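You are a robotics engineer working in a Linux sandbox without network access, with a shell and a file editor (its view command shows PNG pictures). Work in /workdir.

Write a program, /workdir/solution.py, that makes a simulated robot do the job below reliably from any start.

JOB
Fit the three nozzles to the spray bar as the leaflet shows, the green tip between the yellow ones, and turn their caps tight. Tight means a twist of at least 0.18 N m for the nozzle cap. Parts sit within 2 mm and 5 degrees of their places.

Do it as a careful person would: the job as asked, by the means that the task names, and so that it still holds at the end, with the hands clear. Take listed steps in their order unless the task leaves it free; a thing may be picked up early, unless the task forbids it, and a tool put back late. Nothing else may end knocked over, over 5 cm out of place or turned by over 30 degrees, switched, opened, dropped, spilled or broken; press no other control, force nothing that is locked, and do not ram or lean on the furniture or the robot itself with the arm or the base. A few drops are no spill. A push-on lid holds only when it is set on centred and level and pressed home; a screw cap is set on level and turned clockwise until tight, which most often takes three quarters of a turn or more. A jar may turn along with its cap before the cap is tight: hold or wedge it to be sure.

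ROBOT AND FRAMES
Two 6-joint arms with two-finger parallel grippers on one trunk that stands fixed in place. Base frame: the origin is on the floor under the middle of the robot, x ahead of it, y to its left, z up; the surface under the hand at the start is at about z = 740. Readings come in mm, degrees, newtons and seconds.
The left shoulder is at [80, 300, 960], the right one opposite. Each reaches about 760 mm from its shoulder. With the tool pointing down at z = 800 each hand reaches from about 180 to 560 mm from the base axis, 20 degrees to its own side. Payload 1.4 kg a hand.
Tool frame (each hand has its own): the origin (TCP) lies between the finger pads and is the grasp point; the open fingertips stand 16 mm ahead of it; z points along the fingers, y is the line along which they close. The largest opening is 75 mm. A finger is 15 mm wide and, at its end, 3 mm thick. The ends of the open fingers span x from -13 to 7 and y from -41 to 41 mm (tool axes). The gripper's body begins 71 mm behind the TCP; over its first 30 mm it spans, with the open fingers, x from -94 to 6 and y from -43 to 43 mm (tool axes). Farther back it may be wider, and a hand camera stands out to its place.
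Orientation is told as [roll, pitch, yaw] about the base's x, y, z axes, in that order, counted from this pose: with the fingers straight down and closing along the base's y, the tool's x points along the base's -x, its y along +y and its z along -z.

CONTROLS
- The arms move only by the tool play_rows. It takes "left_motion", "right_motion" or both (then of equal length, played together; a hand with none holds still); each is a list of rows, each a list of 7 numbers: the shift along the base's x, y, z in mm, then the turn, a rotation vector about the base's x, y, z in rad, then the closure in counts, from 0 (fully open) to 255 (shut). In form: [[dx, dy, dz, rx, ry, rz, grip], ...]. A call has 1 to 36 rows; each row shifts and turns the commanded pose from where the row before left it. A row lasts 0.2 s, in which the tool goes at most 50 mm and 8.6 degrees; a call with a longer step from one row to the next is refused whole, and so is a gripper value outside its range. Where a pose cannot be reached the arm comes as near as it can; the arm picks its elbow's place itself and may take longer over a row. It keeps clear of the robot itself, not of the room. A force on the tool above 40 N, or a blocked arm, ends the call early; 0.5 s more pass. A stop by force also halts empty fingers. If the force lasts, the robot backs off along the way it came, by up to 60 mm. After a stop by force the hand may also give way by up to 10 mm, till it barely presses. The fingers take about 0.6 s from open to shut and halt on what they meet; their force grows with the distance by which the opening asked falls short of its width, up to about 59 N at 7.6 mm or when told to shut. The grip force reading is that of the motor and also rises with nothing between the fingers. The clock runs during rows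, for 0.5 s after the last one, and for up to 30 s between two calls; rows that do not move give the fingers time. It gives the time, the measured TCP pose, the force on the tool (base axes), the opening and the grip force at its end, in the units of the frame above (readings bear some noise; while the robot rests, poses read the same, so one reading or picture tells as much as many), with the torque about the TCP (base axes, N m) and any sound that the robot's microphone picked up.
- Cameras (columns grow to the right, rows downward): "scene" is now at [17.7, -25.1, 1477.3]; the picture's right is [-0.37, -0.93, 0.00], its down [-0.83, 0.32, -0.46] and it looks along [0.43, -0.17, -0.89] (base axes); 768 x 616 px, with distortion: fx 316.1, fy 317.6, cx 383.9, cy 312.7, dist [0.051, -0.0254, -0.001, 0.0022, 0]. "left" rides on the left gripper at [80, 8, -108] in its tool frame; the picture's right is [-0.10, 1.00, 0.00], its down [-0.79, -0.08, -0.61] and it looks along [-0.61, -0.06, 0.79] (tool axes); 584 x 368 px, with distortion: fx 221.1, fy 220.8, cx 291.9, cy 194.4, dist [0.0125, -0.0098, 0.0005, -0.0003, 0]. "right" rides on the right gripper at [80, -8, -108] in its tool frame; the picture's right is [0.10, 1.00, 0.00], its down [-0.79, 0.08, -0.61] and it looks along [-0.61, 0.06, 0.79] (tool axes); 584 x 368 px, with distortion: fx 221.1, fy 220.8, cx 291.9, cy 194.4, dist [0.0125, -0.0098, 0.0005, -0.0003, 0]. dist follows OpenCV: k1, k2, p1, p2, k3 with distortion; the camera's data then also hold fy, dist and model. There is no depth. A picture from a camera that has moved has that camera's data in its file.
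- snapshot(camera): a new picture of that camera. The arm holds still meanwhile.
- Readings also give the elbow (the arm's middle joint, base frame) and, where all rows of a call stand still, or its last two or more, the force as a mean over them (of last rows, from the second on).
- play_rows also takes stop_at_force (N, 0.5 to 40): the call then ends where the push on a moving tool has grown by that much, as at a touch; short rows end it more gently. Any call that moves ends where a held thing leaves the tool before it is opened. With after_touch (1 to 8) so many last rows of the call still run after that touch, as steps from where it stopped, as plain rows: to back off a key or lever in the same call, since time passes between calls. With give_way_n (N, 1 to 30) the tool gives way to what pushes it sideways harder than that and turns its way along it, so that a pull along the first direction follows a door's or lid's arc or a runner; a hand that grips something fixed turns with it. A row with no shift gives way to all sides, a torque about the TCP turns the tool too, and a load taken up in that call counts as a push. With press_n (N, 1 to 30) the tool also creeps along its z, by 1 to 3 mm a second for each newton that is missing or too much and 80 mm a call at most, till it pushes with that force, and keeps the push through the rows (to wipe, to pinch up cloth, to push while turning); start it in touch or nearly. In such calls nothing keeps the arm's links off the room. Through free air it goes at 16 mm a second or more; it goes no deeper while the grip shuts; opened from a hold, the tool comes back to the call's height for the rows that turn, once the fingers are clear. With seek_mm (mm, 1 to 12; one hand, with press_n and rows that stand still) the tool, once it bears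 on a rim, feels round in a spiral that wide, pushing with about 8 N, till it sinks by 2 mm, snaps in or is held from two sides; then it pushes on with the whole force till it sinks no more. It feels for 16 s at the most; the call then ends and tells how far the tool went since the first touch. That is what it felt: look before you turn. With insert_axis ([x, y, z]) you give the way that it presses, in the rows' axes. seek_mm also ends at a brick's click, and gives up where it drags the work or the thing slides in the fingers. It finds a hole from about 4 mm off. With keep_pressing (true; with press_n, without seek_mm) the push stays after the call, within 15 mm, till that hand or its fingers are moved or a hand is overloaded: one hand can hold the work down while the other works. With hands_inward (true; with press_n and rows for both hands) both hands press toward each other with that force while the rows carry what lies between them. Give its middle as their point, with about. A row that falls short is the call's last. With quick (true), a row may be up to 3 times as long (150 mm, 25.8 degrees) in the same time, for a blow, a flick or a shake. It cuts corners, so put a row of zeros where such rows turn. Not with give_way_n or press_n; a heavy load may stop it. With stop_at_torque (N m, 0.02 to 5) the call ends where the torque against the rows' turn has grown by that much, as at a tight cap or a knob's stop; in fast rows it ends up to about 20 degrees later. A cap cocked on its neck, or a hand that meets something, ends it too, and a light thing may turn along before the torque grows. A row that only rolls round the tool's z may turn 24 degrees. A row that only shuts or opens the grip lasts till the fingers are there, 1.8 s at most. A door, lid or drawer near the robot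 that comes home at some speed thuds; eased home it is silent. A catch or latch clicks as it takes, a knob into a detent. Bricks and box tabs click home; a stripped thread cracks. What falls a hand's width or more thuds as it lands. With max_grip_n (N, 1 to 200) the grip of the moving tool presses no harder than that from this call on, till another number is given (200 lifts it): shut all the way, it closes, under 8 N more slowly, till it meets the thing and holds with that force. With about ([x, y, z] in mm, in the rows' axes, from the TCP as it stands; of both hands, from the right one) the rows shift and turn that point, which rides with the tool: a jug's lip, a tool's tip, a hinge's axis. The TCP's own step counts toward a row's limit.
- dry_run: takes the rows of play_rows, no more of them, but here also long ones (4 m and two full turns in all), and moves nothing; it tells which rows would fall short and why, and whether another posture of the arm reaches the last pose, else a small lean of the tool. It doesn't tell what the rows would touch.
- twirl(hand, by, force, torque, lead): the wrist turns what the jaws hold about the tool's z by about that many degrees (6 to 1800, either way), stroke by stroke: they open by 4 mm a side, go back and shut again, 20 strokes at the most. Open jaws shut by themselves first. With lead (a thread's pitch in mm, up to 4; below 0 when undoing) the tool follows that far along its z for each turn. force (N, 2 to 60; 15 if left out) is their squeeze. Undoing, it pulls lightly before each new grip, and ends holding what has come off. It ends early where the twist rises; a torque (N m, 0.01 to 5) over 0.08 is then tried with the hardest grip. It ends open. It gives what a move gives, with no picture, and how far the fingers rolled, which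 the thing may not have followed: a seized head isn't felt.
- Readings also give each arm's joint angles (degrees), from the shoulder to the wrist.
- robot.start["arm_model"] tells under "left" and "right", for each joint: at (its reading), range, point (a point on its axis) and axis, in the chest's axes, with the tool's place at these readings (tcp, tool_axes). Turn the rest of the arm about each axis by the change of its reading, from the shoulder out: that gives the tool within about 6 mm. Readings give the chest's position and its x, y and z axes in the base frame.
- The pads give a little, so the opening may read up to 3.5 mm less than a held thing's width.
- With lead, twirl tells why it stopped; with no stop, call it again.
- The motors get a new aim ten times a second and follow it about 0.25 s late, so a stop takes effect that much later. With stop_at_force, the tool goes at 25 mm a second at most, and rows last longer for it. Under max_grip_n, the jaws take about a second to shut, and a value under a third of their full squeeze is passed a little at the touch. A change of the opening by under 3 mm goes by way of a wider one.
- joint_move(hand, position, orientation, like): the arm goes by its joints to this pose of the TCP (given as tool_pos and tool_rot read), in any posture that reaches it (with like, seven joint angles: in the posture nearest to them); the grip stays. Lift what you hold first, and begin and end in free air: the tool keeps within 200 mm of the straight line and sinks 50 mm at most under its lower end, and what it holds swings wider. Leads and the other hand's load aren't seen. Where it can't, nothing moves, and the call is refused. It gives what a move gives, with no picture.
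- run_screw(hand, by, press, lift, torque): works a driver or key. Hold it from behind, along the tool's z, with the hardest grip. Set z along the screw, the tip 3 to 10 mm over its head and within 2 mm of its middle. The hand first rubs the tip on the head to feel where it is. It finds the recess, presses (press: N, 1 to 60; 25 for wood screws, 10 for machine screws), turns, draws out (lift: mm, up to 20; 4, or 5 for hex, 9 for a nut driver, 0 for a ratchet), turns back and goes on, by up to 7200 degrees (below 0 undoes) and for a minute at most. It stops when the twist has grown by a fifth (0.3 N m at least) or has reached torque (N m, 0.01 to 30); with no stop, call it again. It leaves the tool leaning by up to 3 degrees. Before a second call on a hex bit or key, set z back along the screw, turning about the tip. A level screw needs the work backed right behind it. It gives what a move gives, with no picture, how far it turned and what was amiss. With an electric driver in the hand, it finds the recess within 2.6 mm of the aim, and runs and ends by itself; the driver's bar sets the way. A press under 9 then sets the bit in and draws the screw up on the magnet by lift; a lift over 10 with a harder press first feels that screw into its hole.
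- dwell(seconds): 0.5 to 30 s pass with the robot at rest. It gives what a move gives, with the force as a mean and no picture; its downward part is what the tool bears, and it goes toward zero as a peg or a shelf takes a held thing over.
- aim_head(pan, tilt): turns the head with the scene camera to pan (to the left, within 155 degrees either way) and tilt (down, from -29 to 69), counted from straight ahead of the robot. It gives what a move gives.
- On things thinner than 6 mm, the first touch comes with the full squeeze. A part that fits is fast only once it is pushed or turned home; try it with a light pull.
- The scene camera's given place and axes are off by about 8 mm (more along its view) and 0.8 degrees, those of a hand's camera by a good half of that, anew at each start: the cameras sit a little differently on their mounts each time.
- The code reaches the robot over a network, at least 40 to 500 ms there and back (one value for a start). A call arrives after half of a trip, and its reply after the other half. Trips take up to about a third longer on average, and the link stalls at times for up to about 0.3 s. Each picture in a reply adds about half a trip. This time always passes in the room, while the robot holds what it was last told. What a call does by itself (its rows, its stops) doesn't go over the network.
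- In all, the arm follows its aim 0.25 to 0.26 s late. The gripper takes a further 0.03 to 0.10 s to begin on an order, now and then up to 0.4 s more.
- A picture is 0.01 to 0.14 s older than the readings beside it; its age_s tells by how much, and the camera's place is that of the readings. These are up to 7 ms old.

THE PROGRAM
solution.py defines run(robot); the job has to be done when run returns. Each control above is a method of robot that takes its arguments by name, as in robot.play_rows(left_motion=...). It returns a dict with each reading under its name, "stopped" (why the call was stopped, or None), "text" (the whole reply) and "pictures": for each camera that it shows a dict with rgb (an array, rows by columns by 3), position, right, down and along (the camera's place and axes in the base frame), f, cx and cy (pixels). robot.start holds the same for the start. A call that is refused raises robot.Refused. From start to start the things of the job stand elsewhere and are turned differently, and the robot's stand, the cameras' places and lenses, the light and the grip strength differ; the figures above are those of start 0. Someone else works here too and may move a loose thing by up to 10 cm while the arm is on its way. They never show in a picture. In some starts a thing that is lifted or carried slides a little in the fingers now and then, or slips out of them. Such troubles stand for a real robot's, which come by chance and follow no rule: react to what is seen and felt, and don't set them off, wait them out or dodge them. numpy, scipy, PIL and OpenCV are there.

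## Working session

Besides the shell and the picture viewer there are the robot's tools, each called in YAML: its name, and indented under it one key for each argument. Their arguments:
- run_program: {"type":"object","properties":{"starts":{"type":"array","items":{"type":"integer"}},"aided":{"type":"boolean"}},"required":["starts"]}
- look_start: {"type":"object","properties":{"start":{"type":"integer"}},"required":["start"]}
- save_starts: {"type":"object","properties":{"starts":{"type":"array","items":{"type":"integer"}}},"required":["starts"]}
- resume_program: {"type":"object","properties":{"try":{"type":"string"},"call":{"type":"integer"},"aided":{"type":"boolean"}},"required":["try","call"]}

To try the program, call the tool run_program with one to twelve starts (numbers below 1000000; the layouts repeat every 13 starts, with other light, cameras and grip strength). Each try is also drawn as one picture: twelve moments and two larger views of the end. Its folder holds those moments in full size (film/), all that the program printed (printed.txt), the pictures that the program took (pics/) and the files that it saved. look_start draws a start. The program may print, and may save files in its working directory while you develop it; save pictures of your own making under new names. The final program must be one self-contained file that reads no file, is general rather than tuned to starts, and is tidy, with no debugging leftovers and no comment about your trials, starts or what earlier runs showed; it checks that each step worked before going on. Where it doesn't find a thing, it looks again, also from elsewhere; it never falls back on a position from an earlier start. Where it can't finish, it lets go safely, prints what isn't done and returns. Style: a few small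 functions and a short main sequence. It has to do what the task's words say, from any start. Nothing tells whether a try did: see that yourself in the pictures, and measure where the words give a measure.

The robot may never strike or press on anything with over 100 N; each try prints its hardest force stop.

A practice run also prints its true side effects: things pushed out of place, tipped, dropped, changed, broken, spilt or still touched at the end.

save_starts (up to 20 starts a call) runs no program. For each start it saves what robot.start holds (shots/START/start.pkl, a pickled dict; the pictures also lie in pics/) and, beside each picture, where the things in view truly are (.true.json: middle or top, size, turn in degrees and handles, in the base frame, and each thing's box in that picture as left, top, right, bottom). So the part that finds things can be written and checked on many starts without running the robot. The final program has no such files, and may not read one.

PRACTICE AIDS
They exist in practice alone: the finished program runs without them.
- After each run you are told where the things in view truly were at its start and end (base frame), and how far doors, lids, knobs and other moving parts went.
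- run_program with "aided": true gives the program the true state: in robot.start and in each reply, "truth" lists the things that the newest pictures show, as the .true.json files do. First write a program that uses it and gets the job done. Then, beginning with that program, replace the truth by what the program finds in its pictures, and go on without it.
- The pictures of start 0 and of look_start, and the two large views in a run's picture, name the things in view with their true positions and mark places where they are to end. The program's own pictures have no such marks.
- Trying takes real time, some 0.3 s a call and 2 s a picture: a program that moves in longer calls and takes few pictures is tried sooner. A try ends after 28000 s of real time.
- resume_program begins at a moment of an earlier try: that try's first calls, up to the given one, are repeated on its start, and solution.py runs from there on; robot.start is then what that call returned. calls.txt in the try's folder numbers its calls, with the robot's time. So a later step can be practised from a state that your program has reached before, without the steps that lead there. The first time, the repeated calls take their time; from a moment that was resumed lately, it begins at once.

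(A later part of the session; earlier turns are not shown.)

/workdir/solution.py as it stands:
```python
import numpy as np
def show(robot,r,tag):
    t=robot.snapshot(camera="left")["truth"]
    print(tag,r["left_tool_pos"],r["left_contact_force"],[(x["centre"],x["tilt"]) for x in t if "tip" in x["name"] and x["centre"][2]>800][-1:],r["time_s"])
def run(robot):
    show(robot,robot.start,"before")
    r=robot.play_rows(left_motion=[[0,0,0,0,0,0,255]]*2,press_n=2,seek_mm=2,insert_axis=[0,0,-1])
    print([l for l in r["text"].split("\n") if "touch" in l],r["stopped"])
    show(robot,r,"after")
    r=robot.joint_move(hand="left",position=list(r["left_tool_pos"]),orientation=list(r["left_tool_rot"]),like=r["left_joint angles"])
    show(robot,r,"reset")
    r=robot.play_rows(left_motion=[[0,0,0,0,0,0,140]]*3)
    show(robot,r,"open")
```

```bash
cd /workdir/dev; cat room.py
```

```text
from arms import *


# ---------------------------------------------------------------- the workplace

SLANTS = np.arange(-30, 31, 1.5) * DEG      # how askew the bar and the leaflet may stand


def grid(*axes):
    return [a.ravel() for a in np.meshgrid(*axes, indexing="ij")]


def flat(position, yaw=0.0):
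    return frame(position, rot(yaw * Z))


def block(pose, centre, half, radius=0.0, axes=np.eye(3)):
    """A box whose edges along its z are rounded; with no width of its own it is a cylinder."""
    return inv(pose @ frame(centre, axes)), np.array(half, float), radius


def corners(solid):
    to_local, half, radius = solid
    return apply(inv(to_local), np.array(list(itertools.product((-1, 1), repeat=3))) * (half + (radius, radius, 0)))


def distance(solids, points):
    """How far each point lies outside the nearest solid."""
    nearest = np.full(points.shape[:-1], 999.0)
    for to_local, half, radius in solids:
        x, y, z = np.moveaxis(np.abs(apply(to_local, points)) - half, -1, 0)
        side = np.hypot(np.maximum(x, 0), np.maximum(y, 0)) + np.minimum(np.maximum(x, y), 0) - radius
        outside = np.hypot(np.maximum(side, 0), np.maximum(z, 0)) + np.minimum(np.maximum(side, z), 0)
        nearest = np.minimum(nearest, outside)
    return nearest


def find_slab(view, merit, level, size, yaws, farthest):
    """The pose of the level rectangle that is best filled with merit and has none around it, and that contrast."""
    x, y = np.meshgrid(np.arange(230, 900, 3.0), np.arange(-720, 720, 3.0), indexing="ij")
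    top = view.sample(np.float32(merit * ~view.hidden), np.dstack([x, y, level + 0 * x]))
    around, best = np.dstack(np.mgrid[-240:241:3, -240:241:3]), (0.0, None)
    for yaw in yaws:
        outside = (np.abs(around @ rot(yaw * Z)[:2, :2]) - np.array(size) / 2).max(-1)
        inner, border = np.clip(0.5 - outside / 3, 0, 1), np.clip(2.5 - np.abs(outside - 7.5) / 3, 0, 1)
        contrast = cv2.filter2D(top, -1, inner / inner.sum() - border / border.sum(), borderType=cv2.BORDER_CONSTANT)
        k = (contrast * (x < farthest)).argmax()
        if contrast.flat[k] > best[0]:
            best = contrast.flat[k], flat((x.flat[k], y.flat[k], level), yaw)
    return best


class Part:
    """A loose part. Its pose is that of its foot, and `cov` tells how well that is known."""

    def __init__(self, kind, pose, cov=None):
        self.kind, self.pose, self.cov = kind, pose, cov
        self.shy = np.zeros(3)      # how far from its middle it is pinched, to keep the fingers off the bar

    @property
    def centre(self):
        return apply(self.pose, self.kind.height / 2 * Z)

    @property
    def upright(self):
        return self.pose[2, 2] > 0.88

    @property
    def lying(self):
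        return abs(self.pose[2, 2]) < 0.7

    @property
    def opening(self):
        return self.kind.opening - 6 * (self.upright and self.shy.any())

    def way_out(self, yaw):
        """Where a hand that faces along yaw comes from: from above, or slantwise in under the bar."""
        ahead = rot(np.multiply.outer(yaw, Z)) @ X
        return Z + ahead * np.minimum(ahead @ self.shy, 0)[..., None] / 4

    def rims(self):
        return apply(self.pose, self.kind.shape.circles[:, :3])

    def on_level(self, level):
        part = copy.copy(self)
        part.pose = shifted(self.pose, (level - self.rims()[:, 2].min()) * Z)
        return part

    def balls(self):
        radius = min(self.kind.radius, self.kind.height / 2)
        heights = np.outer((radius, self.kind.height - radius), Z)
        ring = (self.kind.radius - radius) * np.array([X, Y, -X, -Y])
        centres = apply(self.pose, np.unique((heights[:, None] + ring).reshape(-1, 3), axis=0))
        return np.c_[centres, np.full(len(centres), radius)]


class Room:
    """What stands on the table, and free ways for the arms between it."""

    def __init__(self, robot):
        self.robot, self.arms = robot, [Arm(robot, "left"), Arm(robot, "right")]
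        self.bar = self.leaflet = self.holder = None
        self.parts, self.fitted, self.tight, self.calibrated = [], [[], [], []], [False] * 3, False
        self.unsure = None      # a kind and a socket's index, while it is open whether such a part sits there
        self.setbacks, self.tried, self.random = 0, [], np.random.default_rng(0)

    def varied(self, cost):
        """After setbacks, costs get some play, so that the next attempt differs from the last."""
        return cost + 0.3 * min(self.setbacks, 4) * self.random.random(np.shape(cost))

    def tries(self, part):
        """How often a part has been gone for at the place where it is now."""
        return sum(kind is part.kind and np.linalg.norm(place - part.centre) < 15 for kind, place in self.tried)

    def by_bar(self, point):
        return (np.abs(apply(inv(self.bar), point)[:2]) < (62, 240)).all()

    def other(self, arm):
        return self.arms[arm is self.arms[0]]

    def socket(self, index):
        return self.bar @ frame(SOCKET_Y[index] * Y)

    def bar_shape(self):
        return bar_shape([not kinds for kinds in self.fitted])

    def fitted_parts(self):
        return [Part(kind, self.socket(k) @ frame(kind.seat * Z))
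                for k, kinds in enumerate(self.fitted) for kind in kinds]

    def leaflet_solids(self):
        if self.leaflet is None:
            return []
        return [block(self.leaflet, (74, 0, 132), (3, 212, 153), 0, rot(29 * DEG * Y)),
                block(self.leaflet, (105, 0, 5), (95, 212, 5))]

    def solids(self, without=None):
        """The obstacles, but for the part or socket at the point `without`."""
        trunk = block(np.eye(4), (0, 0, 800), (170, 160, 130))
        if self.bar is None:
            return [trunk]
        small = [block(self.bar, (0, y, -20), (0, 0, 20), 12.6) for y in SOCKET_Y]
        small += [block(frame(part.centre), (0, 0, 0), (0, 0, 15), part.kind.radius + 4) for part in self.parts]
        small += [block(part.pose, 10 * Z, 14 * Z, part.kind.radius) for part in self.fitted_parts()]
        solids = [solid for solid in small if without is None or np.hypot(*apply(solid[0], without)[:2]) > 14]
        solids += [block(self.bar, (0, 18, -49), (0, 0, 232), 13, rot(np.pi / 2 * X))]
        for y in SOCKET_Y:
            solids += [block(self.bar, (0, y, -49), (15, 16, 16)),
                       block(self.bar, (-15, y, -49), (0, 0, 15), 10.6, rot(np.pi / 2 * Y))]
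        for y in (168, -168):
            solids += [block(self.bar, (0, y, -57), (18, 11, 26)), block(self.bar, (0, y, -83), (48, 12, 5))]
        if self.holder is not None:
            on_it = without is not None and self.level(without) > TABLE
            solids += [block(self.holder, (0, 0, -8), (60, 75, 5 if on_it else 18))]
        return solids + self.leaflet_solids() + [trunk]

    def level(self, point):
        """The height of what a part at this point rests on: a socket's mouth, the holder or the table."""
        if point[2] > SOCKET_TOP - 15:
            return SOCKET_TOP - 3
        return TABLE + 8 * (self.holder is not None and (np.abs(apply(inv(self.holder), point)[:2]) < (62, 77)).all())

    def clearance(self, arm, q, opening=None, without=None, other_at=None):
        """How far the arm stays from everything, the other arm included; fingertips may near the table."""
        points, radii = arm.body(q, opening)
        table = points[..., 2] - TABLE + 8 * (radii < 2.5)
        clear = (np.minimum(distance(self.solids(without), points), table) - radii).min(-1)
        other = self.other(arm)
        for centre, radius in zip(*other.body(other.q if other_at is None else other_at)):
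            if radius > 5:
                clear = np.minimum(clear, (np.linalg.norm(points - centre, axis=-1) - radii).min(-1) - radius - 10)
        return clear

    def rate(self, arm, poses, **options):
        """The joint angles and clearances for these poses; out of reach counts as no clearance."""
        q, reached = arm.chain.inverse(poses)
        clear = np.full(reached.shape, -99.0)
        clear[reached] = self.clearance(arm, q[reached], **options)
        return q, clear

    def travel(self, arm, goal, without=None, speed=180.0):
        """Takes the tool to a pose by the shortest way that keeps clear of everything."""
        ends = arm.q, arm.chain.inverse(goal)[0]
        detours = []
        for end in ends:
            tool = arm.chain.forward(end)[0]
            back = unit((arm.chain.base - tool[:3, 3]) * (1, 1, 0))
            up, away = grid((0, 30, 70, 130), (0, 60, 140))
            q, clear = self.rate(arm, shifted(tool, np.outer(up, Z) + np.outer(away, back)), without=without)
            detours.append([end] + list(q[clear > 10]))
        home = [[], [arm.chain.inverse(arm.home())[0]]]
        routes = [np.array([ends[0], a] + via + [b, ends[1]]) for a, b, via in itertools.product(*detours, home)]
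        routes.sort(key=lambda route: np.linalg.norm(np.diff(route, axis=0), axis=1).sum())
        at_ends, best = self.clearance(arm, np.array(ends), without=without), (-np.inf, None)
        for route in routes:
            q = np.vstack([np.linspace(a, b, int(np.abs(b - a).max() / (1.5 * DEG)) + 2)
                           for a, b in zip(route, route[1:])])
            tcp = arm.chain.forward(q)[0][:, :3, 3]
            leeway = np.linalg.norm(tcp[:, None] - tcp[[0, -1]], axis=2) * 0.15 + at_ends - 3
            spare = (self.clearance(arm, q, without=without) - np.minimum(leeway.min(1), 25)).min()
            best = max(best, (spare, route), key=lambda pair: pair[0])
            if spare >= 0:
                break
        if best[0] < -12:
            raise Trouble(f"the {arm.side} arm has no free way")
        arm.go(best[1][1:], speed)
        arm.lag, arm.way, arm.to_bar = np.zeros(3), Z, np.eye(4)

    def park(self, *arms):
        for arm in sorted(arms, key=lambda arm: arm.tool[0, 3]):
            if np.linalg.norm(gap(arm.tool, arm.home())[:3]) > 40:
                self.travel(arm, arm.home())
                arm.reset()

    def overview(self, pan):
        """A picture from the head, with all that lies beyond the table's edges hidden."""
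        self.robot.aim_head(pan=pan, tilt=55)
        view = View(self.robot.snapshot(camera="scene")["pictures"]["scene"])
        x, y = grid(np.arange(260, 600, 10), np.arange(-400, 400, 10))
        view.table = np.median(view.sample(view.colours(), np.c_[x, y, TABLE + 0 * x]), 0)
        bare = np.uint8((np.abs(view.colours()) < (0.17, 0.12, 0.5)).all(-1))
        labels = cv2.connectedComponents(cv2.erode(bare, np.ones((3, 3), np.uint8)))[1]
        table = np.argwhere(labels == np.bincount(labels.ravel(), minlength=2)[1:].argmax() + 1)[:, ::-1]
        view.hidden = cv2.fillConvexPoly(np.zeros_like(bare), cv2.convexHull(table.astype(np.int32)), 1) == 0
        return view

    def align(self, view):
        """Finds the bar in an overview and, by it, sets the head camera's pose right."""
        red, _, bright = np.moveaxis(view.colours(), -1, 0)
        _, pipe = find_slab(view, (red > 0.12) & (bright < 0.1), SOCKET_TOP - 49, (24, 430), SLANTS, 750)
        if pipe is None:
            return False
        fit = search_outline(self.bar_shape(), BAR_TINT, view, shifted(pipe, 49 * Z),
                             spread((40, 40, 25), (0.01, 0.01, 3)), 25, ranges=(0.98, 1.02))
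        if fit.share < 0.5:
            return False
        if self.bar is None:
            ray = fit.pose[:3, 3] - view.eye
            self.bar = shifted(fit.pose, ray * (SOCKET_TOP - fit.pose[2, 3]) / ray[2])
        view.pose = self.bar @ inv(fit.pose) @ view.pose
        return True

    def spot_parts(self, view, level=TABLE):
        """The loose parts that a view shows, roughly placed."""
        barb, parts = block(self.bar, (0, 232, -49), (7, 22, 7)), []
        for kind in KINDS:
            fitted = [block(self.socket(k), 4 * Z, 15 * Z, kind.radius + 1) for k in range(3) if kind in self.fitted[k]]
            for pixels in view.blobs(kind, map(corners, self.leaflet_solids() + [barb] + fitted)):
                centre = view.on_level(pixels.mean(0), level + kind.height / 2 + 2)
                area = len(pixels) * (view.local(centre)[2] / view.focal[0]) ** 2
                apart = all(part.kind is not kind or np.linalg.norm(part.centre - centre) > 22 for part in parts)
                if 200 < centre[0] < 760 and 25 < area < 12 * kind.radius * kind.height and apart:
                    parts.append(Part(kind, frame(centre - kind.height / 2 * Z), spread((9, 9, 5), 0.5)))
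        return parts

    def survey(self):
        """Takes the arms out of the way and notes where the things are now."""
        self.park(*self.arms)
        for pan in (0, 20, -20):
            view = self.overview(pan)
            if self.align(view):
                break
        else:
            raise Trouble("the spray bar is not to be seen")
        red, _, bright = np.moveaxis(view.colours(), -1, 0)
        white = (red > 0.25) & (bright > 0.15)
        contrast, foot = find_slab(view, white, TABLE, (30, 420), SLANTS, 800)
        self.leaflet = foot @ frame(-15 * X) if contrast > 0.15 else None
        self.parts = self.spot_parts(view)
        contrast, holder = find_slab(view, white, TABLE + 8, (120, 150), np.arange(-90, 90, 3) * DEG, 740)
        self.holder = holder if contrast > 0.35 else None

    def look(self, arm, by_bar=False):
        """A hand's picture; its pose is set right by the bar in it, or else as in the last one from here."""
        view, other = arm.look(), self.other(arm)
        view.hidden |= view.shadow(finger_hulls(other.tool, other.opening))
        if by_bar:
            fit = self.sight_bar(view)
            log("   bar", fit.share, fit.met, gap(fit.pose, self.bar)[:3])
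            view.placed = fit.share > 0.45 and fit.met > 25
            arm.to_bar = self.bar @ inv(fit.pose) if view.placed else arm.to_bar
        view.pose = arm.to_bar @ view.pose
        return view

    def sight_bar(self, view, doubt=1.0):
        """Where the bar seems to be in a hand's view."""
        others = [(part.kind.shape, part.pose) for part in self.fitted_parts() if part.kind is not STRAINER]
        others += [(arm.load.kind.shape, arm.tool @ arm.load.pose) for arm in self.arms if arm.load]
        steps = np.array([step for step in range(-3, 4) if abs(step) < doubt])
        return search_outline(self.bar_shape(), BAR_TINT, view, self.bar, spread(12 * doubt, 2.5 * doubt),
                              int(14 * doubt), others, 1 + 0.05 * steps[abs(steps) < 2], 2.8 * DEG * steps)

    def lookouts(self, arm, count):
        """Poses, as unlike as may be, from which an arm's camera sees the bar."""
        index, turn, elevation, far = grid(range(3), np.array([-35, 0, 35]) * DEG, np.array([28, 45, 62]) * DEG,
                                           (210, 290))
        target = np.array([apply(self.socket(k), -30 * Z) for k in index])
        bearing = np.arctan2(*(target - arm.chain.base).T[1::-1])
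        q, clear = self.rate(arm, arm.vantage(target, bearing + turn, elevation, far, 76 * DEG - elevation))
        q = q[(clear > 45) & (q[:, 2] > 25 * DEG)]
        chosen = [q[np.linalg.norm(q - q.mean(0), axis=1).argmin()]]
        while len(chosen) < count:
            chosen.append(q[np.linalg.norm(q[:, None] - chosen, axis=2).min(1).argmax()])
        return arm.chain.forward(np.array(chosen))[0]

    def adjust(self, sightings, seen_from_head):
        """Finds the joints' offsets and the bar's place that explain all sightings of the bar."""
        def misfit(x):
            self.bar = nudged(seen_from_head, np.r_[x[12:14], 0, 0, 0, x[14]])
            for arm, offsets in zip(self.arms, np.split(x[:12], 2)):
                arm.offsets = offsets
            return np.concatenate([x / scale] + [whiten @ gap(arm.chain.forward(q + arm.offsets)[0] @ bar, self.bar)
                                                 for arm, q, bar, whiten in sightings])

        scale = np.r_[np.tile([1, 1.5, 1.5, 3, 3, 3], 2) * DEG, 10, 10, 0.7 * DEG]
        start = np.r_[self.arms[0].offsets, self.arms[1].offsets, gap(self.bar, seen_from_head)[[0, 1, 5]]]
        return misfit(least_squares(misfit, start, x_scale=scale, loss="soft_l1", f_scale=1.5).x)[15:]

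    def calibrate(self):
        """Brings both arms and the head into one frame with the bar."""
        self.survey()
        seen_from_head, sightings = self.bar, []
        for arm in self.arms:
            for y in (330, 230, 430, 130):
                self.travel(arm, frame((235, y * arm.sign, 850), heading(0, -12 * DEG)))
                if arm.find_mount():
                    break
            else:
                raise Trouble(f"the {arm.side} camera does not show its fingertips")
            count = 0
            for pose in self.lookouts(arm, 8):
                self.travel(arm, pose)
                fit = self.sight_bar(arm.look(), doubt=(4.0, 2.5, 1.5)[min(count, 2)])
                if fit.share > 0.5 and fit.met > 80:
                    A, count = lever(fit.pose[:3, 3] - arm.tool[:3, 3]), count + 1
                    whiten = np.linalg.inv(np.linalg.cholesky(fit.cov + A @ spread(1.0, 0.35) @ A.T))
                    sightings.append((arm, arm.q - arm.offsets, inv(arm.tool) @ fit.pose, whiten))
                    self.adjust(sightings, seen_from_head)
                log("sight", arm.side, fit.share, fit.met, gap(fit.pose, self.bar), arm.offsets / DEG)
            if count < 4:
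                raise Trouble(f"the {arm.side} camera does not find the bar")
            self.travel(arm, arm.home())
        log("misfit", self.adjust(sightings, seen_from_head).reshape(-1, 6).std(0), self.bar[:3, 3])
        self.calibrated = True
```

```bash
cd /workdir/dev; cat core.py; cat exp.py; cat build.py
```

```text
"""Fit strainers, tips and caps to the spray bar and turn the caps tight.

Lengths are in mm and angles in radians unless a name says degrees. Poses are 4 x 4 matrices.
The arms' readings are off by several degrees, so both arms are calibrated against the bar with
their own cameras, and every grasp and insertion is guided by outlines fitted to the pictures.
"""
import copy
import itertools
from dataclasses import dataclass, replace

import cv2
import numpy as np
from scipy.optimize import least_squares
from scipy.spatial.transform import Rotation

X, Y, Z = np.eye(3)
DEG = np.pi / 180
DOWN = np.diag([-1.0, 1.0, -1.0])      # the tool's axes with the fingers straight down
TABLE = 740.0
SOCKET_TOP = TABLE + 83.5
SOCKET_Y = (110.0, 0.0, -110.0)        # along the bar, from its middle socket
THREAD_PITCH = 2.0


def log(*things):
    with np.printoptions(precision=2, suppress=True, linewidth=250):
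        print(*[round(float(t), 2) if isinstance(t, (float, np.floating)) else t for t in things], file=LOGFILE, flush=True)


LOGFILE = open("dev.txt", "w")


def truth(room, near):
    return " ".join(f"<{t['name'][:6]} {t['centre']} t{t['tilt']} y{t['yaw']}>" for t in room.robot._truth
                    if np.linalg.norm(np.array(t['centre'][:2]) - near[:2]) < 30 and 'holder' not in t['name'])


class Trouble(Exception):
    """A step did not work out; the caller looks again and retries."""


# ---------------------------------------------------------------- geometry

def unit(v):
    return v / np.maximum(np.linalg.norm(v, axis=-1, keepdims=True), 1e-12)


def rot(vector):
    return Rotation.from_rotvec(np.reshape(vector, (-1, 3))).as_matrix().reshape(np.shape(vector) + (3,))


def rotvec(R):
    return Rotation.from_matrix(R).as_rotvec()


def frame(p=(0, 0, 0), R=np.eye(3)):
    p, R = np.asarray(p, float), np.asarray(R, float)
    T = np.zeros(np.broadcast_shapes(p.shape[:-1], R.shape[:-2]) + (4, 4))
    T[..., :3, :3], T[..., :3, 3], T[..., 3, 3] = R, p, 1
    return T


def inv(T):
    return np.linalg.inv(T)


def apply(T, points):
    return np.asarray(points, float) @ T[:3, :3].T + T[:3, 3]


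def shifted(T, by):
    return frame(T[..., :3, 3] + by, T[..., :3, :3])


def turned(T, vector, about):
    R = rot(vector)
    return frame(about + R @ (T[:3, 3] - about), R @ T[:3, :3])


def nudged(T, step):
    return frame(T[:3, 3] + step[:3], rot(step[3:]) @ T[:3, :3])


def gap(T, T0):
    """The step that nudges T0 onto T."""
    return np.r_[T[:3, 3] - T0[:3, 3], rotvec(T[:3, :3] @ T0[:3, :3].T)]


def swing(a, b):
    """The shortest turn that takes direction a to direction b."""
    a, b = unit(np.asarray(a, float)), unit(np.asarray(b, float))
    axis = np.cross(a, b)
    if np.linalg.norm(axis) < 1e-6:
        axis = np.cross(a, X if abs(a[0]) < 0.9 else Y)
    return unit(axis) * np.arccos(np.clip(a @ b, -1, 1))


def lever(arm):
    """Carries a small step (shift, turn) of a body to its point `arm` away."""
    A = np.eye(6)
    A[:3, 3:] = np.cross(np.eye(3), arm).T
    return A


def spread(mm, degrees):
    return np.diag(np.r_[np.broadcast_to(mm, 3), np.broadcast_to(degrees, 3) * DEG] ** 2)


def heading(yaw, tilt):
    """The tool's axes when it faces along yaw with its fingers tilted forward from straight down."""
    yaw, tilt = np.broadcast_arrays(yaw, tilt)
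    return Rotation.from_euler("yz", np.stack([-tilt, yaw], -1)).as_matrix() @ DOWN


def tilt_of(tool):
    return np.arctan2(-tool[2, 0], -tool[2, 2])


def yaw_of(tool):
    return np.arctan2(-tool[0, 1], tool[1, 1])


# ---------------------------------------------------------------- shapes and their outlines

class Shape:
    """A solid made of rods (start, end, radius at each) and boxes (low, high corner).

    Its outline consists of the rods' flanks and of rims (centre, axis, radius); spots are
    circles on its surface, bounded by +1 (the shape's colour inside) or -1 (outside).
    """

    def __init__(self, flanks, rims=(), spots=(), rods=(), boxes=(), pitch=1.3):
        self.flanks = [(np.array(a, float), np.array(b, float), ra, rb) for a, b, ra, rb in flanks]
        self.rods = self.flanks + [(np.array(a, float), np.array(b, float), r, r) for a, b, r in rods]
        self.boxes, self.pitch = np.array(boxes, float), pitch
        circles = []
        for centre, axis, radius, *sign in list(rims) + list(spots):
            count = int(np.clip(6.3 * radius / pitch, 16, 44))
            out = rot(np.outer(np.arange(count) * 2 * np.pi / count, axis)) @ unit(np.cross(axis, (1, 2, 3)))
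            circles.append(np.c_[centre + radius * out, out, np.tile(np.r_[axis, sum(sign)], (count, 1))])
        self.circles = np.vstack(circles)

    def crossed(self, points, eye, behind=False, shrink=0.35):
        """Whether the solid lies between each point and the eye (or anywhere on that line)."""
        way, first = eye - points, -np.inf if behind else 0.0
        hit = np.zeros(len(points), bool)

        def slab(origin, step, low, high):
            step = np.where(np.abs(step) < 1e-9, 1e-9, step)
            return np.sort([(low - origin) / step, (high - origin) / step], axis=0)

        for a, b, ra, rb in self.rods:
            length, axis = np.linalg.norm(b - a), unit(b - a)
            height, climb = (points - a) @ axis, way @ axis
            o, d = points - a - np.outer(height, axis), way - np.outer(climb, axis)
            A, B = (d * d).sum(1) + 1e-9, (o * d).sum(1)
            square = B * B - A * ((o * o).sum(1) - (min(ra, rb) - shrink) ** 2)
            root = np.sqrt(np.maximum(square, 0))
            enter, leave = slab(height, climb, shrink, length - shrink)
            enter, leave = np.maximum(enter, (-B - root) / A), np.minimum(leave, (-B + root) / A)
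            hit |= (square > 0) & (np.maximum(enter, first) < np.minimum(leave, 1))
        for low, high in self.boxes:
            enter, leave = slab(points, way, low, high)
            hit |= np.maximum(enter.max(1), first) < np.minimum(leave.min(1), 1)
        return hit

    def outline(self, eye):
        """Points, tangents and outward directions of the edges that are seen from the eye."""
        P, out, axis, sign = np.split(self.circles, [3, 6, 9], axis=1)
        face, flank, spot = ((eye - P) * axis).sum(1) > 0, ((eye - P) * out).sum(1) > 0, sign[:, 0] != 0
        edges = np.c_[P, np.cross(axis, out), np.where(sign != 0, out * sign, out + axis)]
        spots, edges = edges[spot & face], [edges[~spot & (face != flank)]]
        for a, b, ra, rb in self.flanks:
            length, axis = np.linalg.norm(b - a), unit(b - a)
            height = (eye - a) @ axis
            radial = eye - a - height * axis
            cosine = (ra + (rb - ra) * height / length) / max(np.linalg.norm(radial), 1e-6)
            count = int(np.clip(length / self.pitch, 2, 22))
            for side in (1, -1) if abs(cosine) < 0.98 else ():
                out = cosine * unit(radial) + side * np.sqrt(1 - cosine ** 2) * np.cross(axis, unit(radial))
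                p0, p1 = a + ra * out, b + rb * out
                along = (np.arange(count)[:, None] + 0.5) / count
                edges.append(np.c_[p0 + along * (p1 - p0), np.tile(np.r_[unit(p1 - p0), out], (count, 1))])
        edges = np.vstack(edges)
        edges = edges[~self.crossed(edges[:, :3] + 0.3 * edges[:, 6:], eye, behind=True)]
        return np.split(np.vstack([edges, spots[~self.crossed(spots[:, :3], eye)]]), 3, axis=1)


def bar_shape(open_sockets=(True, True, True)):
    """The spray bar; its origin is the middle of the centre socket's mouth."""
    flanks = [((0, a, -49), (0, b, -49), 11.5, 11.5)
              for a, b in ((-198, -182), (-155, -129), (-91, -19), (19, 91), (129, 155), (182, 198))]
    flanks += [((0, 201 * s, -49), (0, 213.4 * s, -49), 14, 14) for s in (1, -1)]
    boxes = [((-18, y - 11, -83.5), (18, y + 11, -31)) for y in (168, -168)]
    rims, spots, rods = [((0, -213.9, -49), -Y, 13.7)], [], [((0, -200, -49), (0, 200, -49), 11.5)]
    for y, is_open in zip(SOCKET_Y, open_sockets):
        flanks += [((0, y, -29), (0, y, -12), 12.27, 12.27), ((0, y, -11), (0, y, -0.6), 12.53, 12.53),
                   ((-18, y, -49.45), (-29.2, y, -49.45), 10.54, 10.54)]
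        rods += [((0, y, -34), (0, y, 0), 11.5), ((0, y, -49.45), (-30.2, y, -49.45), 10)]
        rims += [((0, y, -0.3), Z, 12.24), ((-29.7, y, -49.45), -X, 10.24)]
        spots += [((0, y, 0), Z, 8.76, 1)] * is_open
        boxes += [((-15, y - 16, -64), (15, y + 16, -33))]
    return Shape(flanks, rims, spots, rods, boxes, pitch=2.5)


def lathe(*pieces, spots=()):
    """A part turned about z from pieces (low, high, radius at each); its origin is its foot."""
    rims = [(h * Z, s * Z, r) for low, high, r0, r1 in pieces for h, s, r in ((low, -1, r0), (high, 1, r1))]
    return Shape([(low * Z, high * Z, r0, r1) for low, high, r0, r1 in pieces], rims, spots)


@dataclass(eq=False)
class Kind:
    """A kind of part: what it looks like, and how it is held and seated."""

    name: str
    shape: Shape
    hue: tuple          # the bounds of its redness and of its blueness
    tint: tuple         # the mix of red, green and blue that makes it stand out
    height: float
    radius: float
    lying: float        # how far its axis is from upright when it lies
    steady: float       # how far it may lean and still settle upright
    pinch: float        # how far above its foot the fingers end when it stands
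    waist: float        # where along its axis it is pinched when it does not stand
    depth: float        # its foot's height over the socket's mouth when it is let go ...
    seat: float         # ... and in the end

    @property
    def opening(self):
        return 2 * self.radius + 18


STRAINER = Kind("blue strainer", lathe((0, 20, 6, 6), (20, 24.4, 6.4, 6.4), (24.4, 26, 8.4, 8.4),
                                       spots=[(26 * Z, Z, 3.9, -1)]),
                hue=((-0.8, 0.6), (0.25, 9)), tint=(0, -1, 1), height=26.3, radius=8.5,
                lying=84 * DEG, steady=12 * DEG, pinch=16.5, waist=13, depth=-11, seat=-30.6)
YELLOW = Kind("yellow tip", lathe((0, 4.3, 8.3, 8.3), (4.3, 15.2, 5.85, 5.65), (15.2, 17.2, 5.65, 4)),
              hue=((0.25, 1.2), (-9, -0.42)), tint=(0, 1, -1), height=18.4, radius=8.5,
              lying=102 * DEG, steady=33 * DEG, pinch=7.5, waist=12, depth=-4, seat=-4)
GREEN = replace(YELLOW, name="green tip", hue=((-9, 0), (-9, -0.26)))
CAP = Kind("cap", lathe((0, 14.4, 16.4, 16.9)),
           hue=((1, 9), (-0.42, 0.6)), tint=(1, -1, 0), height=14.8, radius=17,
           lying=90 * DEG, steady=25 * DEG, pinch=3, waist=7.4, depth=-5, seat=-10)
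KINDS = (STRAINER, YELLOW, GREEN, CAP)
STEPS = ((STRAINER, STRAINER, STRAINER), (YELLOW, GREEN, YELLOW), (CAP, CAP, CAP))      # as on the leaflet
BAR_TINT = (1, -2, 0)


# ---------------------------------------------------------------- pictures

class View:
    """A picture with the pose of its camera and a mask of what the gripper hides."""

    def __init__(self, picture):
        self.rgb = picture["rgb"].astype(np.float32)
        axes = np.array([picture["right"], picture["down"], picture["along"]]).T
        self.pose = frame(picture["position"], rot(rotvec(axes)))
        self.focal = np.array([picture["f"], picture.get("fy", picture["f"])])
        self.centre = np.array([picture["cx"], picture["cy"]])
        self.dist = np.array(picture.get("dist", np.zeros(5)), float)
        self.hidden = np.zeros(self.rgb.shape[:2], bool)
        self.table, self.placed = np.zeros(3), False

    def colours(self):
        """Each pixel's redness, blueness and brightness, counted from the table's."""
        red, green, blue = np.moveaxis(np.log(cv2.GaussianBlur(self.rgb, (0, 0), 0.8) + 10), -1, 0)
        return np.float32(np.dstack([red - green, blue - green, green]) - self.table)

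    def mask(self, kind):
        hue, (low, high) = self.colours()[..., :2], np.transpose(kind.hue)
        return ((hue > low) & (hue < high)).all(-1) & ~self.hidden

    def coverage(self, kind, points):
        """How much of the hull of these points has this kind's colour."""
        hull = self.shadow([points]) & ~self.hidden
        return self.mask(kind)[hull].sum() / max(hull.sum(), 1)

    def blobs(self, kind, ignored=()):
        """The patches that have this kind's colour, as arrays of pixels, the largest first."""
        mask = self.mask(kind) & ~self.shadow(ignored)
        count, labels = cv2.connectedComponents(cv2.dilate(mask.astype(np.uint8), np.ones((3, 3), np.uint8)))
        pixels, labels = np.argwhere(mask)[:, ::-1], labels[mask]
        return sorted((pixels[labels == k] for k in range(1, count)), key=len, reverse=True)

    @property
    def eye(self):
        return self.pose[:3, 3]

    def local(self, points):
        return (points - self.eye) @ self.pose[:3, :3]

    def project(self, points):
        Q = self.local(points)
        x, y = np.moveaxis(np.clip(Q[..., :2] / np.maximum(Q[..., 2:], 1e-3), -1.8, 1.8), -1, 0)
        r = x * x + y * y
        k1, k2, p1, p2, k3 = self.dist
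        gain = 1 + r * (k1 + r * (k2 + r * k3))
        return self.centre + self.focal * np.stack([x * gain + 2 * p1 * x * y + p2 * (r + 2 * x * x),
                                                    y * gain + 2 * p2 * x * y + p1 * (r + 2 * y * y)], -1)

    def rays(self, pixels):
        K = np.array([[self.focal[0], 0, self.centre[0]], [0, self.focal[1], self.centre[1]], [0, 0, 1]])
        flat = cv2.undistortPoints(np.array(pixels, float).reshape(-1, 1, 2), K, self.dist).reshape(-1, 2)
        return unit(np.c_[flat, np.ones(len(flat))] @ self.pose[:3, :3].T)

    def on_level(self, pixel, z):
        ray = self.rays(pixel)[0]
        return self.eye + ray * (z - self.eye[2]) / min(ray[2], -1e-3)

    def sees(self, points, margin=2):
        uv = self.project(points)
        inside = ((uv > margin) & (uv < np.array(self.hidden.shape[::-1]) - 1 - margin)).all(-1)
        at = np.where(inside[..., None], uv, 0).round().astype(int)
        return inside & (self.local(points)[..., 2] > 15) & ~self.hidden[at[..., 1], at[..., 0]]

    def sample(self, image, points):
        uv = self.project(points).astype(np.float32)
        return cv2.remap(image, uv.reshape(len(uv), -1, 2), None, cv2.INTER_LINEAR).reshape(
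            uv.shape[:-1] + image.shape[2:])

    def shadow(self, hulls):
        """A mask of the convex hulls of these sets of points, with a small margin."""
        mask = np.zeros(self.hidden.shape, np.uint8)
        for points in hulls:
            points = points[self.local(points)[:, 2] > 5]
            if len(points):
                cv2.fillConvexPoly(mask, cv2.convexHull(self.project(points).round().astype(np.int32)), 1)
        return cv2.dilate(mask, np.ones((5, 5), np.uint8)) > 0


def seen_outline(view, shape, pose, others=()):
    """The visible outline's points in the room, their pixels and their outward normals there."""
    P, tangent, out = shape.outline(apply(inv(pose), view.eye))
    P = apply(pose, P)
    seen = view.sees(P)
    for other, at in others:
        seen &= ~other.crossed(apply(inv(at), P), apply(inv(at), view.eye), shrink=-1.0)
    P, tangent, out = P[seen], tangent[seen] @ pose[:3, :3].T, out[seen] @ pose[:3, :3].T
    uv = view.project(P)
    normal = unit((view.project(P + 0.1 * tangent) - uv)[:, ::-1] * [1, -1])
    return P, uv, normal * np.sign(((view.project(P + 0.1 * out) - uv) * normal).sum(1))[:, None]


def find_edges(image, uv, normal, reach):
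    """How far along each normal the image falls most steeply, and how clear that edge is (0 to 1)."""
    steps = np.arange(-reach - 2, reach + 2.01, 0.5)
    grid, across = uv[:, None] + steps[:, None] * normal[:, None], normal[:, None, ::-1] * [1, -1]
    profile = sum(cv2.remap(image, (grid + k * across).astype(np.float32), None, cv2.INTER_CUBIC,
                            borderMode=cv2.BORDER_REPLICATE) for k in (-0.8, 0, 0.8)) / 3
    taps = np.arange(-2, 2.01, 0.5)
    taps = -taps * np.exp(-taps ** 2 / 1.28)
    fall = cv2.filter2D(profile, -1, np.float32([taps / taps[taps > 0].sum()]))[:, 3:-3]
    before, here, after, steps = fall[:, :-2], fall[:, 1:-1], fall[:, 2:], steps[4:-4]
    merit = ((here >= before) & (here > after)) * np.sqrt(np.maximum(here, 0)) * np.exp(-0.5 * (steps / reach) ** 2)
    best = np.arange(len(uv)), merit.argmax(1)
    a, b, c = before[best], here[best], after[best]
    offset = steps[best[1]] + 0.5 * np.clip(0.5 * (a - c) / np.minimum(a - 2 * b + c, -1e-6), -1, 1)
    return offset, np.clip(b / 8 - 0.5, 0, 1) * (merit[best] > 0)


class Fit:
    """A fitted pose, its covariance, and how much of the outline met an edge (a count, a share)."""

    def __init__(self, pose, cov, met=0.0, share=0.0):
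        self.pose, self.cov, self.met, self.share = pose, cov, met, share


def fit_outline(shape, tint, views, prior, cov, start=None, others=(), reaches=(6, 4, 3, 2, 2)):
    """Moves the shape until its outline lies on the edges in all views.

    Blur makes outlines look a little wider or narrower, so each view has that as an unknown too.
    """
    pose, size = prior if start is None else start, 6 + len(views)
    images = [view.rgb @ np.float32(tint) for view in views]
    weight = np.eye(size) / 0.3 ** 2
    weight[:6, :6] = np.linalg.inv(cov)
    for reach in reaches:
        rows = []
        for k, (view, image) in enumerate(zip(views, images)):
            P, uv, normal = seen_outline(view, shape, pose, others)
            if len(P):
                Q = view.local(P)
                m = normal * view.focal / Q[:, 2:]
                push = np.c_[m, -(m * Q[:, :2]).sum(1) / Q[:, 2]] @ view.pose[:3, :3].T
                rows.append(np.c_[push, np.cross(P - pose[:3, 3], push), np.tile(np.eye(len(views))[k], (len(P), 1)),
                                  np.transpose(find_edges(image, uv, normal, reach))])
        if not rows:
            return Fit(prior, cov)
        rows = np.vstack(rows)
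        J, offset, clear = rows[:, :-2], rows[:, -2], rows[:, -1]
        pull, step = weight @ np.r_[gap(pose, prior), np.zeros(len(views))], np.zeros(size)
        for scale in np.maximum(reach / np.array([2, 3, 3]), 0.7):
            w = clear / (1 + ((offset - J @ step) / scale) ** 2) ** 2 / max(reach / 3, 0.8) ** 2
            H = J.T @ (J * w[:, None]) + weight
            step = np.linalg.solve(H, J.T @ (w * offset) - pull)
        pose = nudged(pose, step[:6])
    met = clear * (np.abs(offset - J @ step) < 0.9)
    return Fit(pose, np.linalg.inv(H)[:6, :6], met.sum(), met.mean())


def search_outline(shape, tint, view, prior, cov, span, others=(), ranges=(1,), rolls=(0,)):
    """Like fit_outline, for a shape that may lie `span` pixels off, nearer or farther, and turned in the picture."""
    image = cv2.GaussianBlur(view.rgb @ np.float32(tint), (0, 0), 1.5)
    slope = np.array(np.gradient(image))[::-1]
    slope = np.pad(slope / (np.hypot(*slope) + 4) * ~view.hidden, ((0, 0), (span, span), (span, span)))
    guesses = []
    for scale, roll in itertools.product(ranges, rolls):
        pose = turned(shifted(prior, (prior[:3, 3] - view.eye) * (scale - 1)), roll * view.pose[:3, 2], view.eye)
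        _, uv, normal = seen_outline(view, shape, pose, others)
        votes = np.zeros((2 * span + 1,) * 2)
        for (u, v), n in zip(uv.round().astype(int), normal):
            patch = slope[:, v:v + 2 * span + 1, u:u + 2 * span + 1]
            votes += np.maximum(-n[0] * patch[0] - n[1] * patch[1], 0) ** 3
        for _ in range(3 if len(uv) else 0):
            v, u = np.unravel_index(votes.argmax(), votes.shape)
            turn = swing(*view.rays([uv.mean(0), uv.mean(0) + (u - span, v - span)]))
            guesses.append((votes[v, u], turned(pose, turn, view.eye)))
            votes[max(v - 5, 0):v + 6, max(u - 5, 0):u + 6] = 0
    guesses = sorted(guesses, key=lambda guess: -guess[0])[:len(ranges) + len(rolls)]
    fits = [fit_outline(shape, tint, [view], prior, cov, start, others, (8, 6, 4, 3, 2, 2)) for _, start in guesses]
    return max(fits, key=lambda fit: fit.met, default=Fit(prior, cov))


def find_fingertips(view, guesses):
    """The pixels of the two dark fingers' ends near the guessed ones, or None if the table behind them is not bare."""
    green, colours = cv2.GaussianBlur(view.rgb[..., 1], (0, 0), 0.6), view.colours()
    up = unit((guesses[1] - guesses[0])[::-1] * [1, -1])
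    up, ends = -up * np.sign(up[1]), []
    for guess in guesses:
        u, v = (guess - (34, 28)).round().astype(int)
        window = np.s_[v:v + 68, u:u + 68]
        patch = cv2.resize(green[window], None, fx=8, fy=8, interpolation=cv2.INTER_CUBIC)
        dark, table = np.percentile(patch, 4), np.median(patch[:160])
        labels = cv2.connectedComponents((patch < 0.42 * dark + 0.58 * table).astype(np.uint8))[1]
        finger = np.bincount(labels[-1], minlength=2)[1:].argmax() + 1
        pixels = (np.argwhere(labels == finger)[:, ::-1] + 0.5) / 8 - 0.5 + (u, v)
        if len(pixels) < 500 or patch.max() > 1.35 * table or np.abs(colours[window][..., 1]).max() > 0.35:
            return None
        top = np.sort(pixels @ up)[-20]
        middle = pixels[pixels @ up > top - 3].mean(0)
        ends.append(middle + (top - middle @ up) * up)
    return np.array(ends)
# dev harness: checkpoints before each main step
import job,pickle,copyreg,os,time,core
from job import *
from log import Logged
def _kind(name):return {k.name:k for k in KINDS}[name]
copyreg.pickle(Kind,lambda k:(_kind,(k.name,)))
def save(room,tag,args):
    r=room.robot;room.robot=None
    for a in room.arms:a.robot=None
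    pickle.dump((room,tag,args),open(f'ck{r._n}_{tag}.pkl','wb'))
    log(f'== {tag} call {r._n} wall {time.time()-T0:.0f} cpu {time.process_time():.0f}')
    room.robot=r
    for a in room.arms:a.robot=r
T0=time.time()
def hook(name):
    f=getattr(job,name)
    def g(room,*args):save(room,name,args);return f(room,*args)
    setattr(job,name,g)
for n in ('advance','insert','tighten','recover','review'):hook(n)
def restore(robot,run,call):
    import glob
    room,tag,args=pickle.load(open(glob.glob(f'/workdir/runs/{run}/ck{call}_*.pkl')[0],'rb'));room.robot=robot=Logged(robot);robot._n=call
    for a in room.arms:a.robot=robot
    return room,args
def run(robot):job.work(Room(Logged(robot)))
# dev sources -> the self-contained ../solution.py
import ast,re,sys
src=''
for name in ('core','arms','room','job'):
    s=open(f'/workdir/dev/{name}.py').read()
    s=re.sub(r'^from (core|arms|room) import \*\n\n\n','\n\n',s)
    src+=s
lines=src.split('\n');drop=set()
for n in ast.walk(ast.parse(src)):
    debug=isinstance(n,ast.Expr) and isinstance(n.value,ast.Call) and ast.unparse(n.value.func) in('log','room.robot.note')
    whole=(isinstance(n,ast.FunctionDef) and n.name in('log','truth')) or (isinstance(n,ast.Assign) and ast.unparse(n.targets[0])=='LOGFILE')
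    if debug or whole:drop|=set(range(n.lineno-1,n.end_lineno+2*whole))
out='\n'.join(l for i,l in enumerate(lines) if i not in drop and not l.endswith('# dev'))
out=out.replace('def work(room):\n    fewest = np.inf\n','def run(robot):\n    room, fewest = Room(robot), np.inf\n')
assert 'def run(robot)' in out and not re.search(r'\blog\(|truth|LOGFILE',out.replace('np.log(',''))
compile(out,'solution.py','exec');open(sys.argv[1],'w').write(out)
print(len(out.split('\n')),'lines; longest',max(map(len,out.split('\n'))))
```

```bash
cd /workdir; cat solution.py; ls runs | tail -20; cat dev/rep.sh; cat dev/t12.py
```

```text
import numpy as np
def show(robot,r,tag):
    t=robot.snapshot(camera="left")["truth"]
    print(tag,r["left_tool_pos"],r["left_contact_force"],[(x["centre"],x["tilt"]) for x in t if "tip" in x["name"] and x["centre"][2]>800][-1:],r["time_s"])
def run(robot):
    show(robot,robot.start,"before")
    r=robot.play_rows(left_motion=[[0,0,0,0,0,0,255]]*2,press_n=2,seek_mm=2,insert_axis=[0,0,-1])
    print([l for l in r["text"].split("\n") if "touch" in l],r["stopped"])
    show(robot,r,"after")
    r=robot.joint_move(hand="left",position=list(r["left_tool_pos"]),orientation=list(r["left_tool_rot"]),like=r["left_joint angles"])
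    show(robot,r,"reset")
    r=robot.play_rows(left_motion=[[0,0,0,0,0,0,140]]*3)
    show(robot,r,"open")
020_start73
020_start75
021_start112
021_start58
021_start59
021_start61
021_start65
021_start66
021_start67
021_start68
021_start76
021_start82
021_start86
021_start99
022_start76
023_start59
024_start57
025_start61
026_start57
027_start61
#!/bin/bash
# rep.sh run-dir grep-pattern
grep -v ^sight /workdir/runs/$1/dev.txt | grep -E "$2" | sed -E 's/\.0([],> ])/\1/g; s/ +/ /g; s/nozzle/cap/g; s/, /,/g' | cut -c1-${3:-170}
import glob,re,collections,numpy as np
num=lambda s:[float(v) for v in re.findall(r'-?\d+\.?\d*',s)]
T=collections.defaultdict(list);D=collections.defaultdict(list);N=collections.defaultdict(collections.Counter)
for f in sorted(glob.glob('../runs/02*/dev.txt')+glob.glob('../runs/019*/dev.txt')):
    kind=None
    for l in open(f):
        if l.startswith('plan'):kind=l.split()[1][:3];tag={'blu':'blue s','yel':'yellow','gre':'green ','cap':'nozzle'}[kind];kind='tip' if kind in('yel','gre') else kind
        if l.startswith('stations'):loads=[];downs=0;side=float(l.split()[2])
        m=re.findall(r'<'+(tag if kind else 'x')+r' \[([^\]]*)\] t(\d+)',l)
        if not m:continue
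        c=np.array(num(m[-1][0]));t=int(m[-1][1]);off=np.array([c[0]-540,(c[1]+5)%10-5])
        if l.startswith('   load'):
            v=num(l.split('<')[0]);loads.append((t,v[5:7],v[2:4],off))
            if len(loads)==2:T[kind].append((loads[0][0],t,*loads[0][1],*(off-v[2:4])))
        if l.startswith('   down'):
            v=num(l.split('<')[0]);downs+=1;D[kind].append((v[2]<5.8,downs,*v[:2],*off,t))
for k in T:
    a=np.array(T[k]);print(k,len(a),'tilt before',a[:,0].mean().round(2),np.percentile(a[:,0],[90,100]),'after',a[:,1].mean().round(2),np.percentile(a[:,1],[90,100]),'est',a[:,2:4].mean(0).round(2),a[:,2:4].std(0).round(2),'true-measured',a[:,4:].mean(0).round(2),a[:,4:].std(0).round(2))
    d=np.array(D[k])
    for n in (1,2,3,4):
        e=d[d[:,1]==n]
        if len(e):print('   try',n,len(e),'ok',e[:,0].mean().round(2),'fail: miss',e[e[:,0]==0,2:4].mean(0).round(2),'true',e[e[:,0]==0,4:].mean(0).round(2),'| all miss',e[:,2:4].mean(0).round(2),e[:,2:4].std(0).round(2))
```

```bash
cd /workdir/dev; python3 t12.py; for d in ../runs/02[2-7]_*; do echo $d; cat $d/printed.txt | cut -c1-250; done; grep -h "Setback" ../runs/02[01]_*/printed.txt | sort | uniq -c
```

```text
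blu 106 tilt before 1.68 [3. 5.] after 2.34 [4. 5.] est [-1.1   0.31] [1.32 1.12] true-measured [-0.13 -0.07] [0.89 0.82]
   try 1 106 ok 0.9 fail: miss [ 1.1  -0.29] true [ 1.64 -0.36  2.64] | all miss [ 0.61 -0.06] [0.67 0.58]
   try 2 11 ok 1.0 fail: miss [nan nan] true [nan nan nan] | all miss [0.16 0.03] [0.4  0.41]
tip 112 tilt before 0.99 [2. 8.] after 1.41 [2. 7.] est [-0.55  0.12] [1.15 1.23] true-measured [-0.07 -0.04] [0.51 1.01]
   try 1 110 ok 0.75 fail: miss [ 1.02 -0.13] true [ 1.25 -0.32  1.25] | all miss [ 0.62 -0.1 ] [0.56 0.51]
   try 2 26 ok 0.62 fail: miss [ 1.2  -0.31] true [ 1.8 -0.6  2.2] | all miss [ 0.86 -0.26] [1.18 0.68]
   try 3 9 ok 0.22 fail: miss [ 0.44 -0.03] true [ 1.14 -0.29  3.14] | all miss [ 0.41 -0.18] [0.41 0.68]
   try 4 7 ok 0.14 fail: miss [ 0.77 -0.44] true [ 1.83 -0.5   5.  ] | all miss [ 0.69 -0.34] [0.89 1.01]
cap 99 tilt before 1.31 [2. 3.] after 1.01 [2. 3.] est [0.21 0.52] [0.65 0.85] true-measured [-0.15 -0.13] [0.36 0.39]
   try 1 99 ok 0.92 fail: miss [2.15 0.46] true [2.5  0.5  1.25] | all miss [0.29 0.09] [0.72 0.41]
   try 2 8 ok 1.0 fail: miss [nan nan] true [nan nan nan] | all miss [ 0.21 -0.02] [0.45 0.28]
../runs/022_start76
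before [537.5, 208.9, 854.9] [-5.9, 0.1, 4.0] [([541.0, 210.0, 833.0], 0)] 392.1
['time_s: 409.8', "left joints allow a turn about the tool's z of: [120.0, -120.0]", 'the left tool went since the first touch: [-1.2, 0.5, -3.6]'] None
after [535.8, 210.5, 851.4] [-4.8, -1.6, 3.4] [([540.0, 210.0, 830.0], 2)] 409.8
still [535.8, 210.5, 851.4] [-3.8, -1.7, 4.2] [([540.0, 210.0, 830.0], 2)] 411.4
open [535.3, 214.8, 847.7] [-0.8, -1.1, 2.5] [([541.0, 210.0, 829.0], 0)] 413.5
../runs/023_start59
before [541.9, 60.9, 845.1] [-0.6, -1.0, 6.3] [([541.0, 59.0, 833.0], 1)] 401.4
['time_s: 410.9', "left joints allow a turn about the tool's z of: [120.0, -120.0]", 'the left tool went since the first touch: [0.3, 0.4, -3.4]', 'stopped in row 2 (left hand): it sank and bears again, or is held from two sides; the commanded pose i
after [541.9, 60.9, 842.2] [0.1, -0.7, 1.3] [([541.0, 60.0, 830.0], 2)] 410.9
still [542.0, 60.8, 842.3] [-1.2, 0.0, 1.1] [([541.0, 60.0, 830.0], 2)] 412.3
open [542.2, 61.0, 842.3] [0.8, -0.8, 0.1] [([540.0, 59.0, 829.0], 0)] 414.1
../runs/024_start57
before [542.3, 112.0, 846.1] [-6.4, 1.4, 4.5] [([541.0, 109.0, 833.0], 3)] 354.7
['time_s: 371.7', "left joints allow a turn about the tool's z of: [110.0, -120.0]", 'the left tool went since the first touch: [-2.0, 1.1, -4.0]'] None
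after [540.1, 113.2, 841.5] [0.5, -2.6, 4.3] [([540.0, 110.0, 830.0], 3)] 371.7
still [540.1, 113.2, 841.5] [0.9, -1.3, 4.3] [([540.0, 110.0, 830.0], 3)] 372.8
open [531.5, 117.3, 833.7] [-0.3, 0.4, 2.6] [([540.0, 110.0, 829.0], 0)] 374.3
../runs/025_start61
before [543.4, -108.6, 842.7] [-0.3, -0.6, 4.9] [([540.0, 110.0, 829.0], 0), ([540.0, 0.0, 829.0], 0), ([541.0, -111.0, 833.0], 1)] 504.4
['time_s: 521.4', "left joints allow a turn about the tool's z of: [120.0, -110.0]", 'the left tool went since the first touch: [-0.6, 1.0, -3.7]'] None
after [540.8, -110.1, 837.9] [2.6, -1.4, 5.8] [([540.0, 110.0, 829.0], 0), ([540.0, 0.0, 829.0], 0), ([540.0, -110.0, 829.0], 1)] 521.4
still [540.8, -110.0, 837.8] [1.6, -1.7, 5.3] [([540.0, 110.0, 829.0], 0), ([540.0, 0.0, 829.0], 0), ([540.0, -110.0, 829.0], 1)] 522.6
open [534.8, -105.0, 827.0] [-0.5, -0.4, 2.6] [([540.0, 110.0, 829.0], 0), ([540.0, 0.0, 829.0], 0), ([540.0, -110.0, 829.0], 0)] 524.1
../runs/026_start57
before [542.3, 112.0, 846.1] [-6.4, 1.4, 4.5] [([541.0, 109.0, 833.0], 3)] 354.7
['the left tool went since the first touch: [-0.2, 1.8, -3.6]'] stopped in row 2 (left hand): it sank and bears again, or is held from two sides; the commanded pose is now the measured one
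after [542.3, 113.4, 842.8] [-0.7, -1.2, 0.5] [([541.0, 110.0, 830.0], 5)] 367.8
reset [541.8, 112.7, 842.9] [-0.2, -0.8, 0.4] [([541.0, 110.0, 830.0], 5)] 368.7
open [541.8, 112.9, 842.9] [0.3, -1.0, 0.0] [([540.0, 109.0, 829.0], 0)] 370.2
../runs/027_start61
before [543.4, -108.6, 842.7] [-0.3, -0.6, 4.9] [([541.0, -111.0, 833.0], 1)] 504.4
['the left tool went since the first touch: [0.1, 2.2, -3.3]'] None
after [545.0, -105.3, 838.1] [-3.5, 0.0, 5.1] [([541.0, -110.0, 830.0], 3)] 521.4
reset [544.0, -107.0, 839.5] [1.0, -0.6, 1.8] [([541.0, -110.0, 830.0], 3)] 522.4
open [544.0, -106.9, 839.3] [-1.2, 1.9, 0.3] [([540.0, -110.0, 829.0], 0)] 524.0
      6 Setback: no hand can get at the yellow tip
      7 Setback: no hand can look there
      6 Setback: something is in the way of the right hand
      8 Setback: the blue strainer is no longer where it was
      1 Setback: the cap has not come tight
      2 Setback: the cap is no longer where it was
      1 Setback: the fingers missed the yellow tip
      1 Setback: the left arm does not reach
      8 Setback: the left camera does not find the bar
      2 Setback: the right arm did not get there: stopped in row 3 (right hand): the force on the tool passed its limit at 40 N (the readings are from after the stop); the commanded pose is now the measured one
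      2 Setback: the right camera does not find the bar
      4 Setback: the yellow tip does not go in
      5 Setback: the yellow tip is no longer where it was/workdir/dev/t12.py:22: RuntimeWarning: Mean of empty slice.
  if len(e):print('   try',n,len(e),'ok',e[:,0].mean().round(2),'fail: miss',e[e[:,0]==0,2:4].mean(0).round(2),'true',e[e[:,0]==0,4:].mean(0).round(2),'| all miss',e[:,2:4].mean(0).round(2),e[:,2:4].std(0).round(2))
numpy/_core/_methods.py:136: RuntimeWarning: invalid value encountered in divide
  ret = um.true_divide(
```

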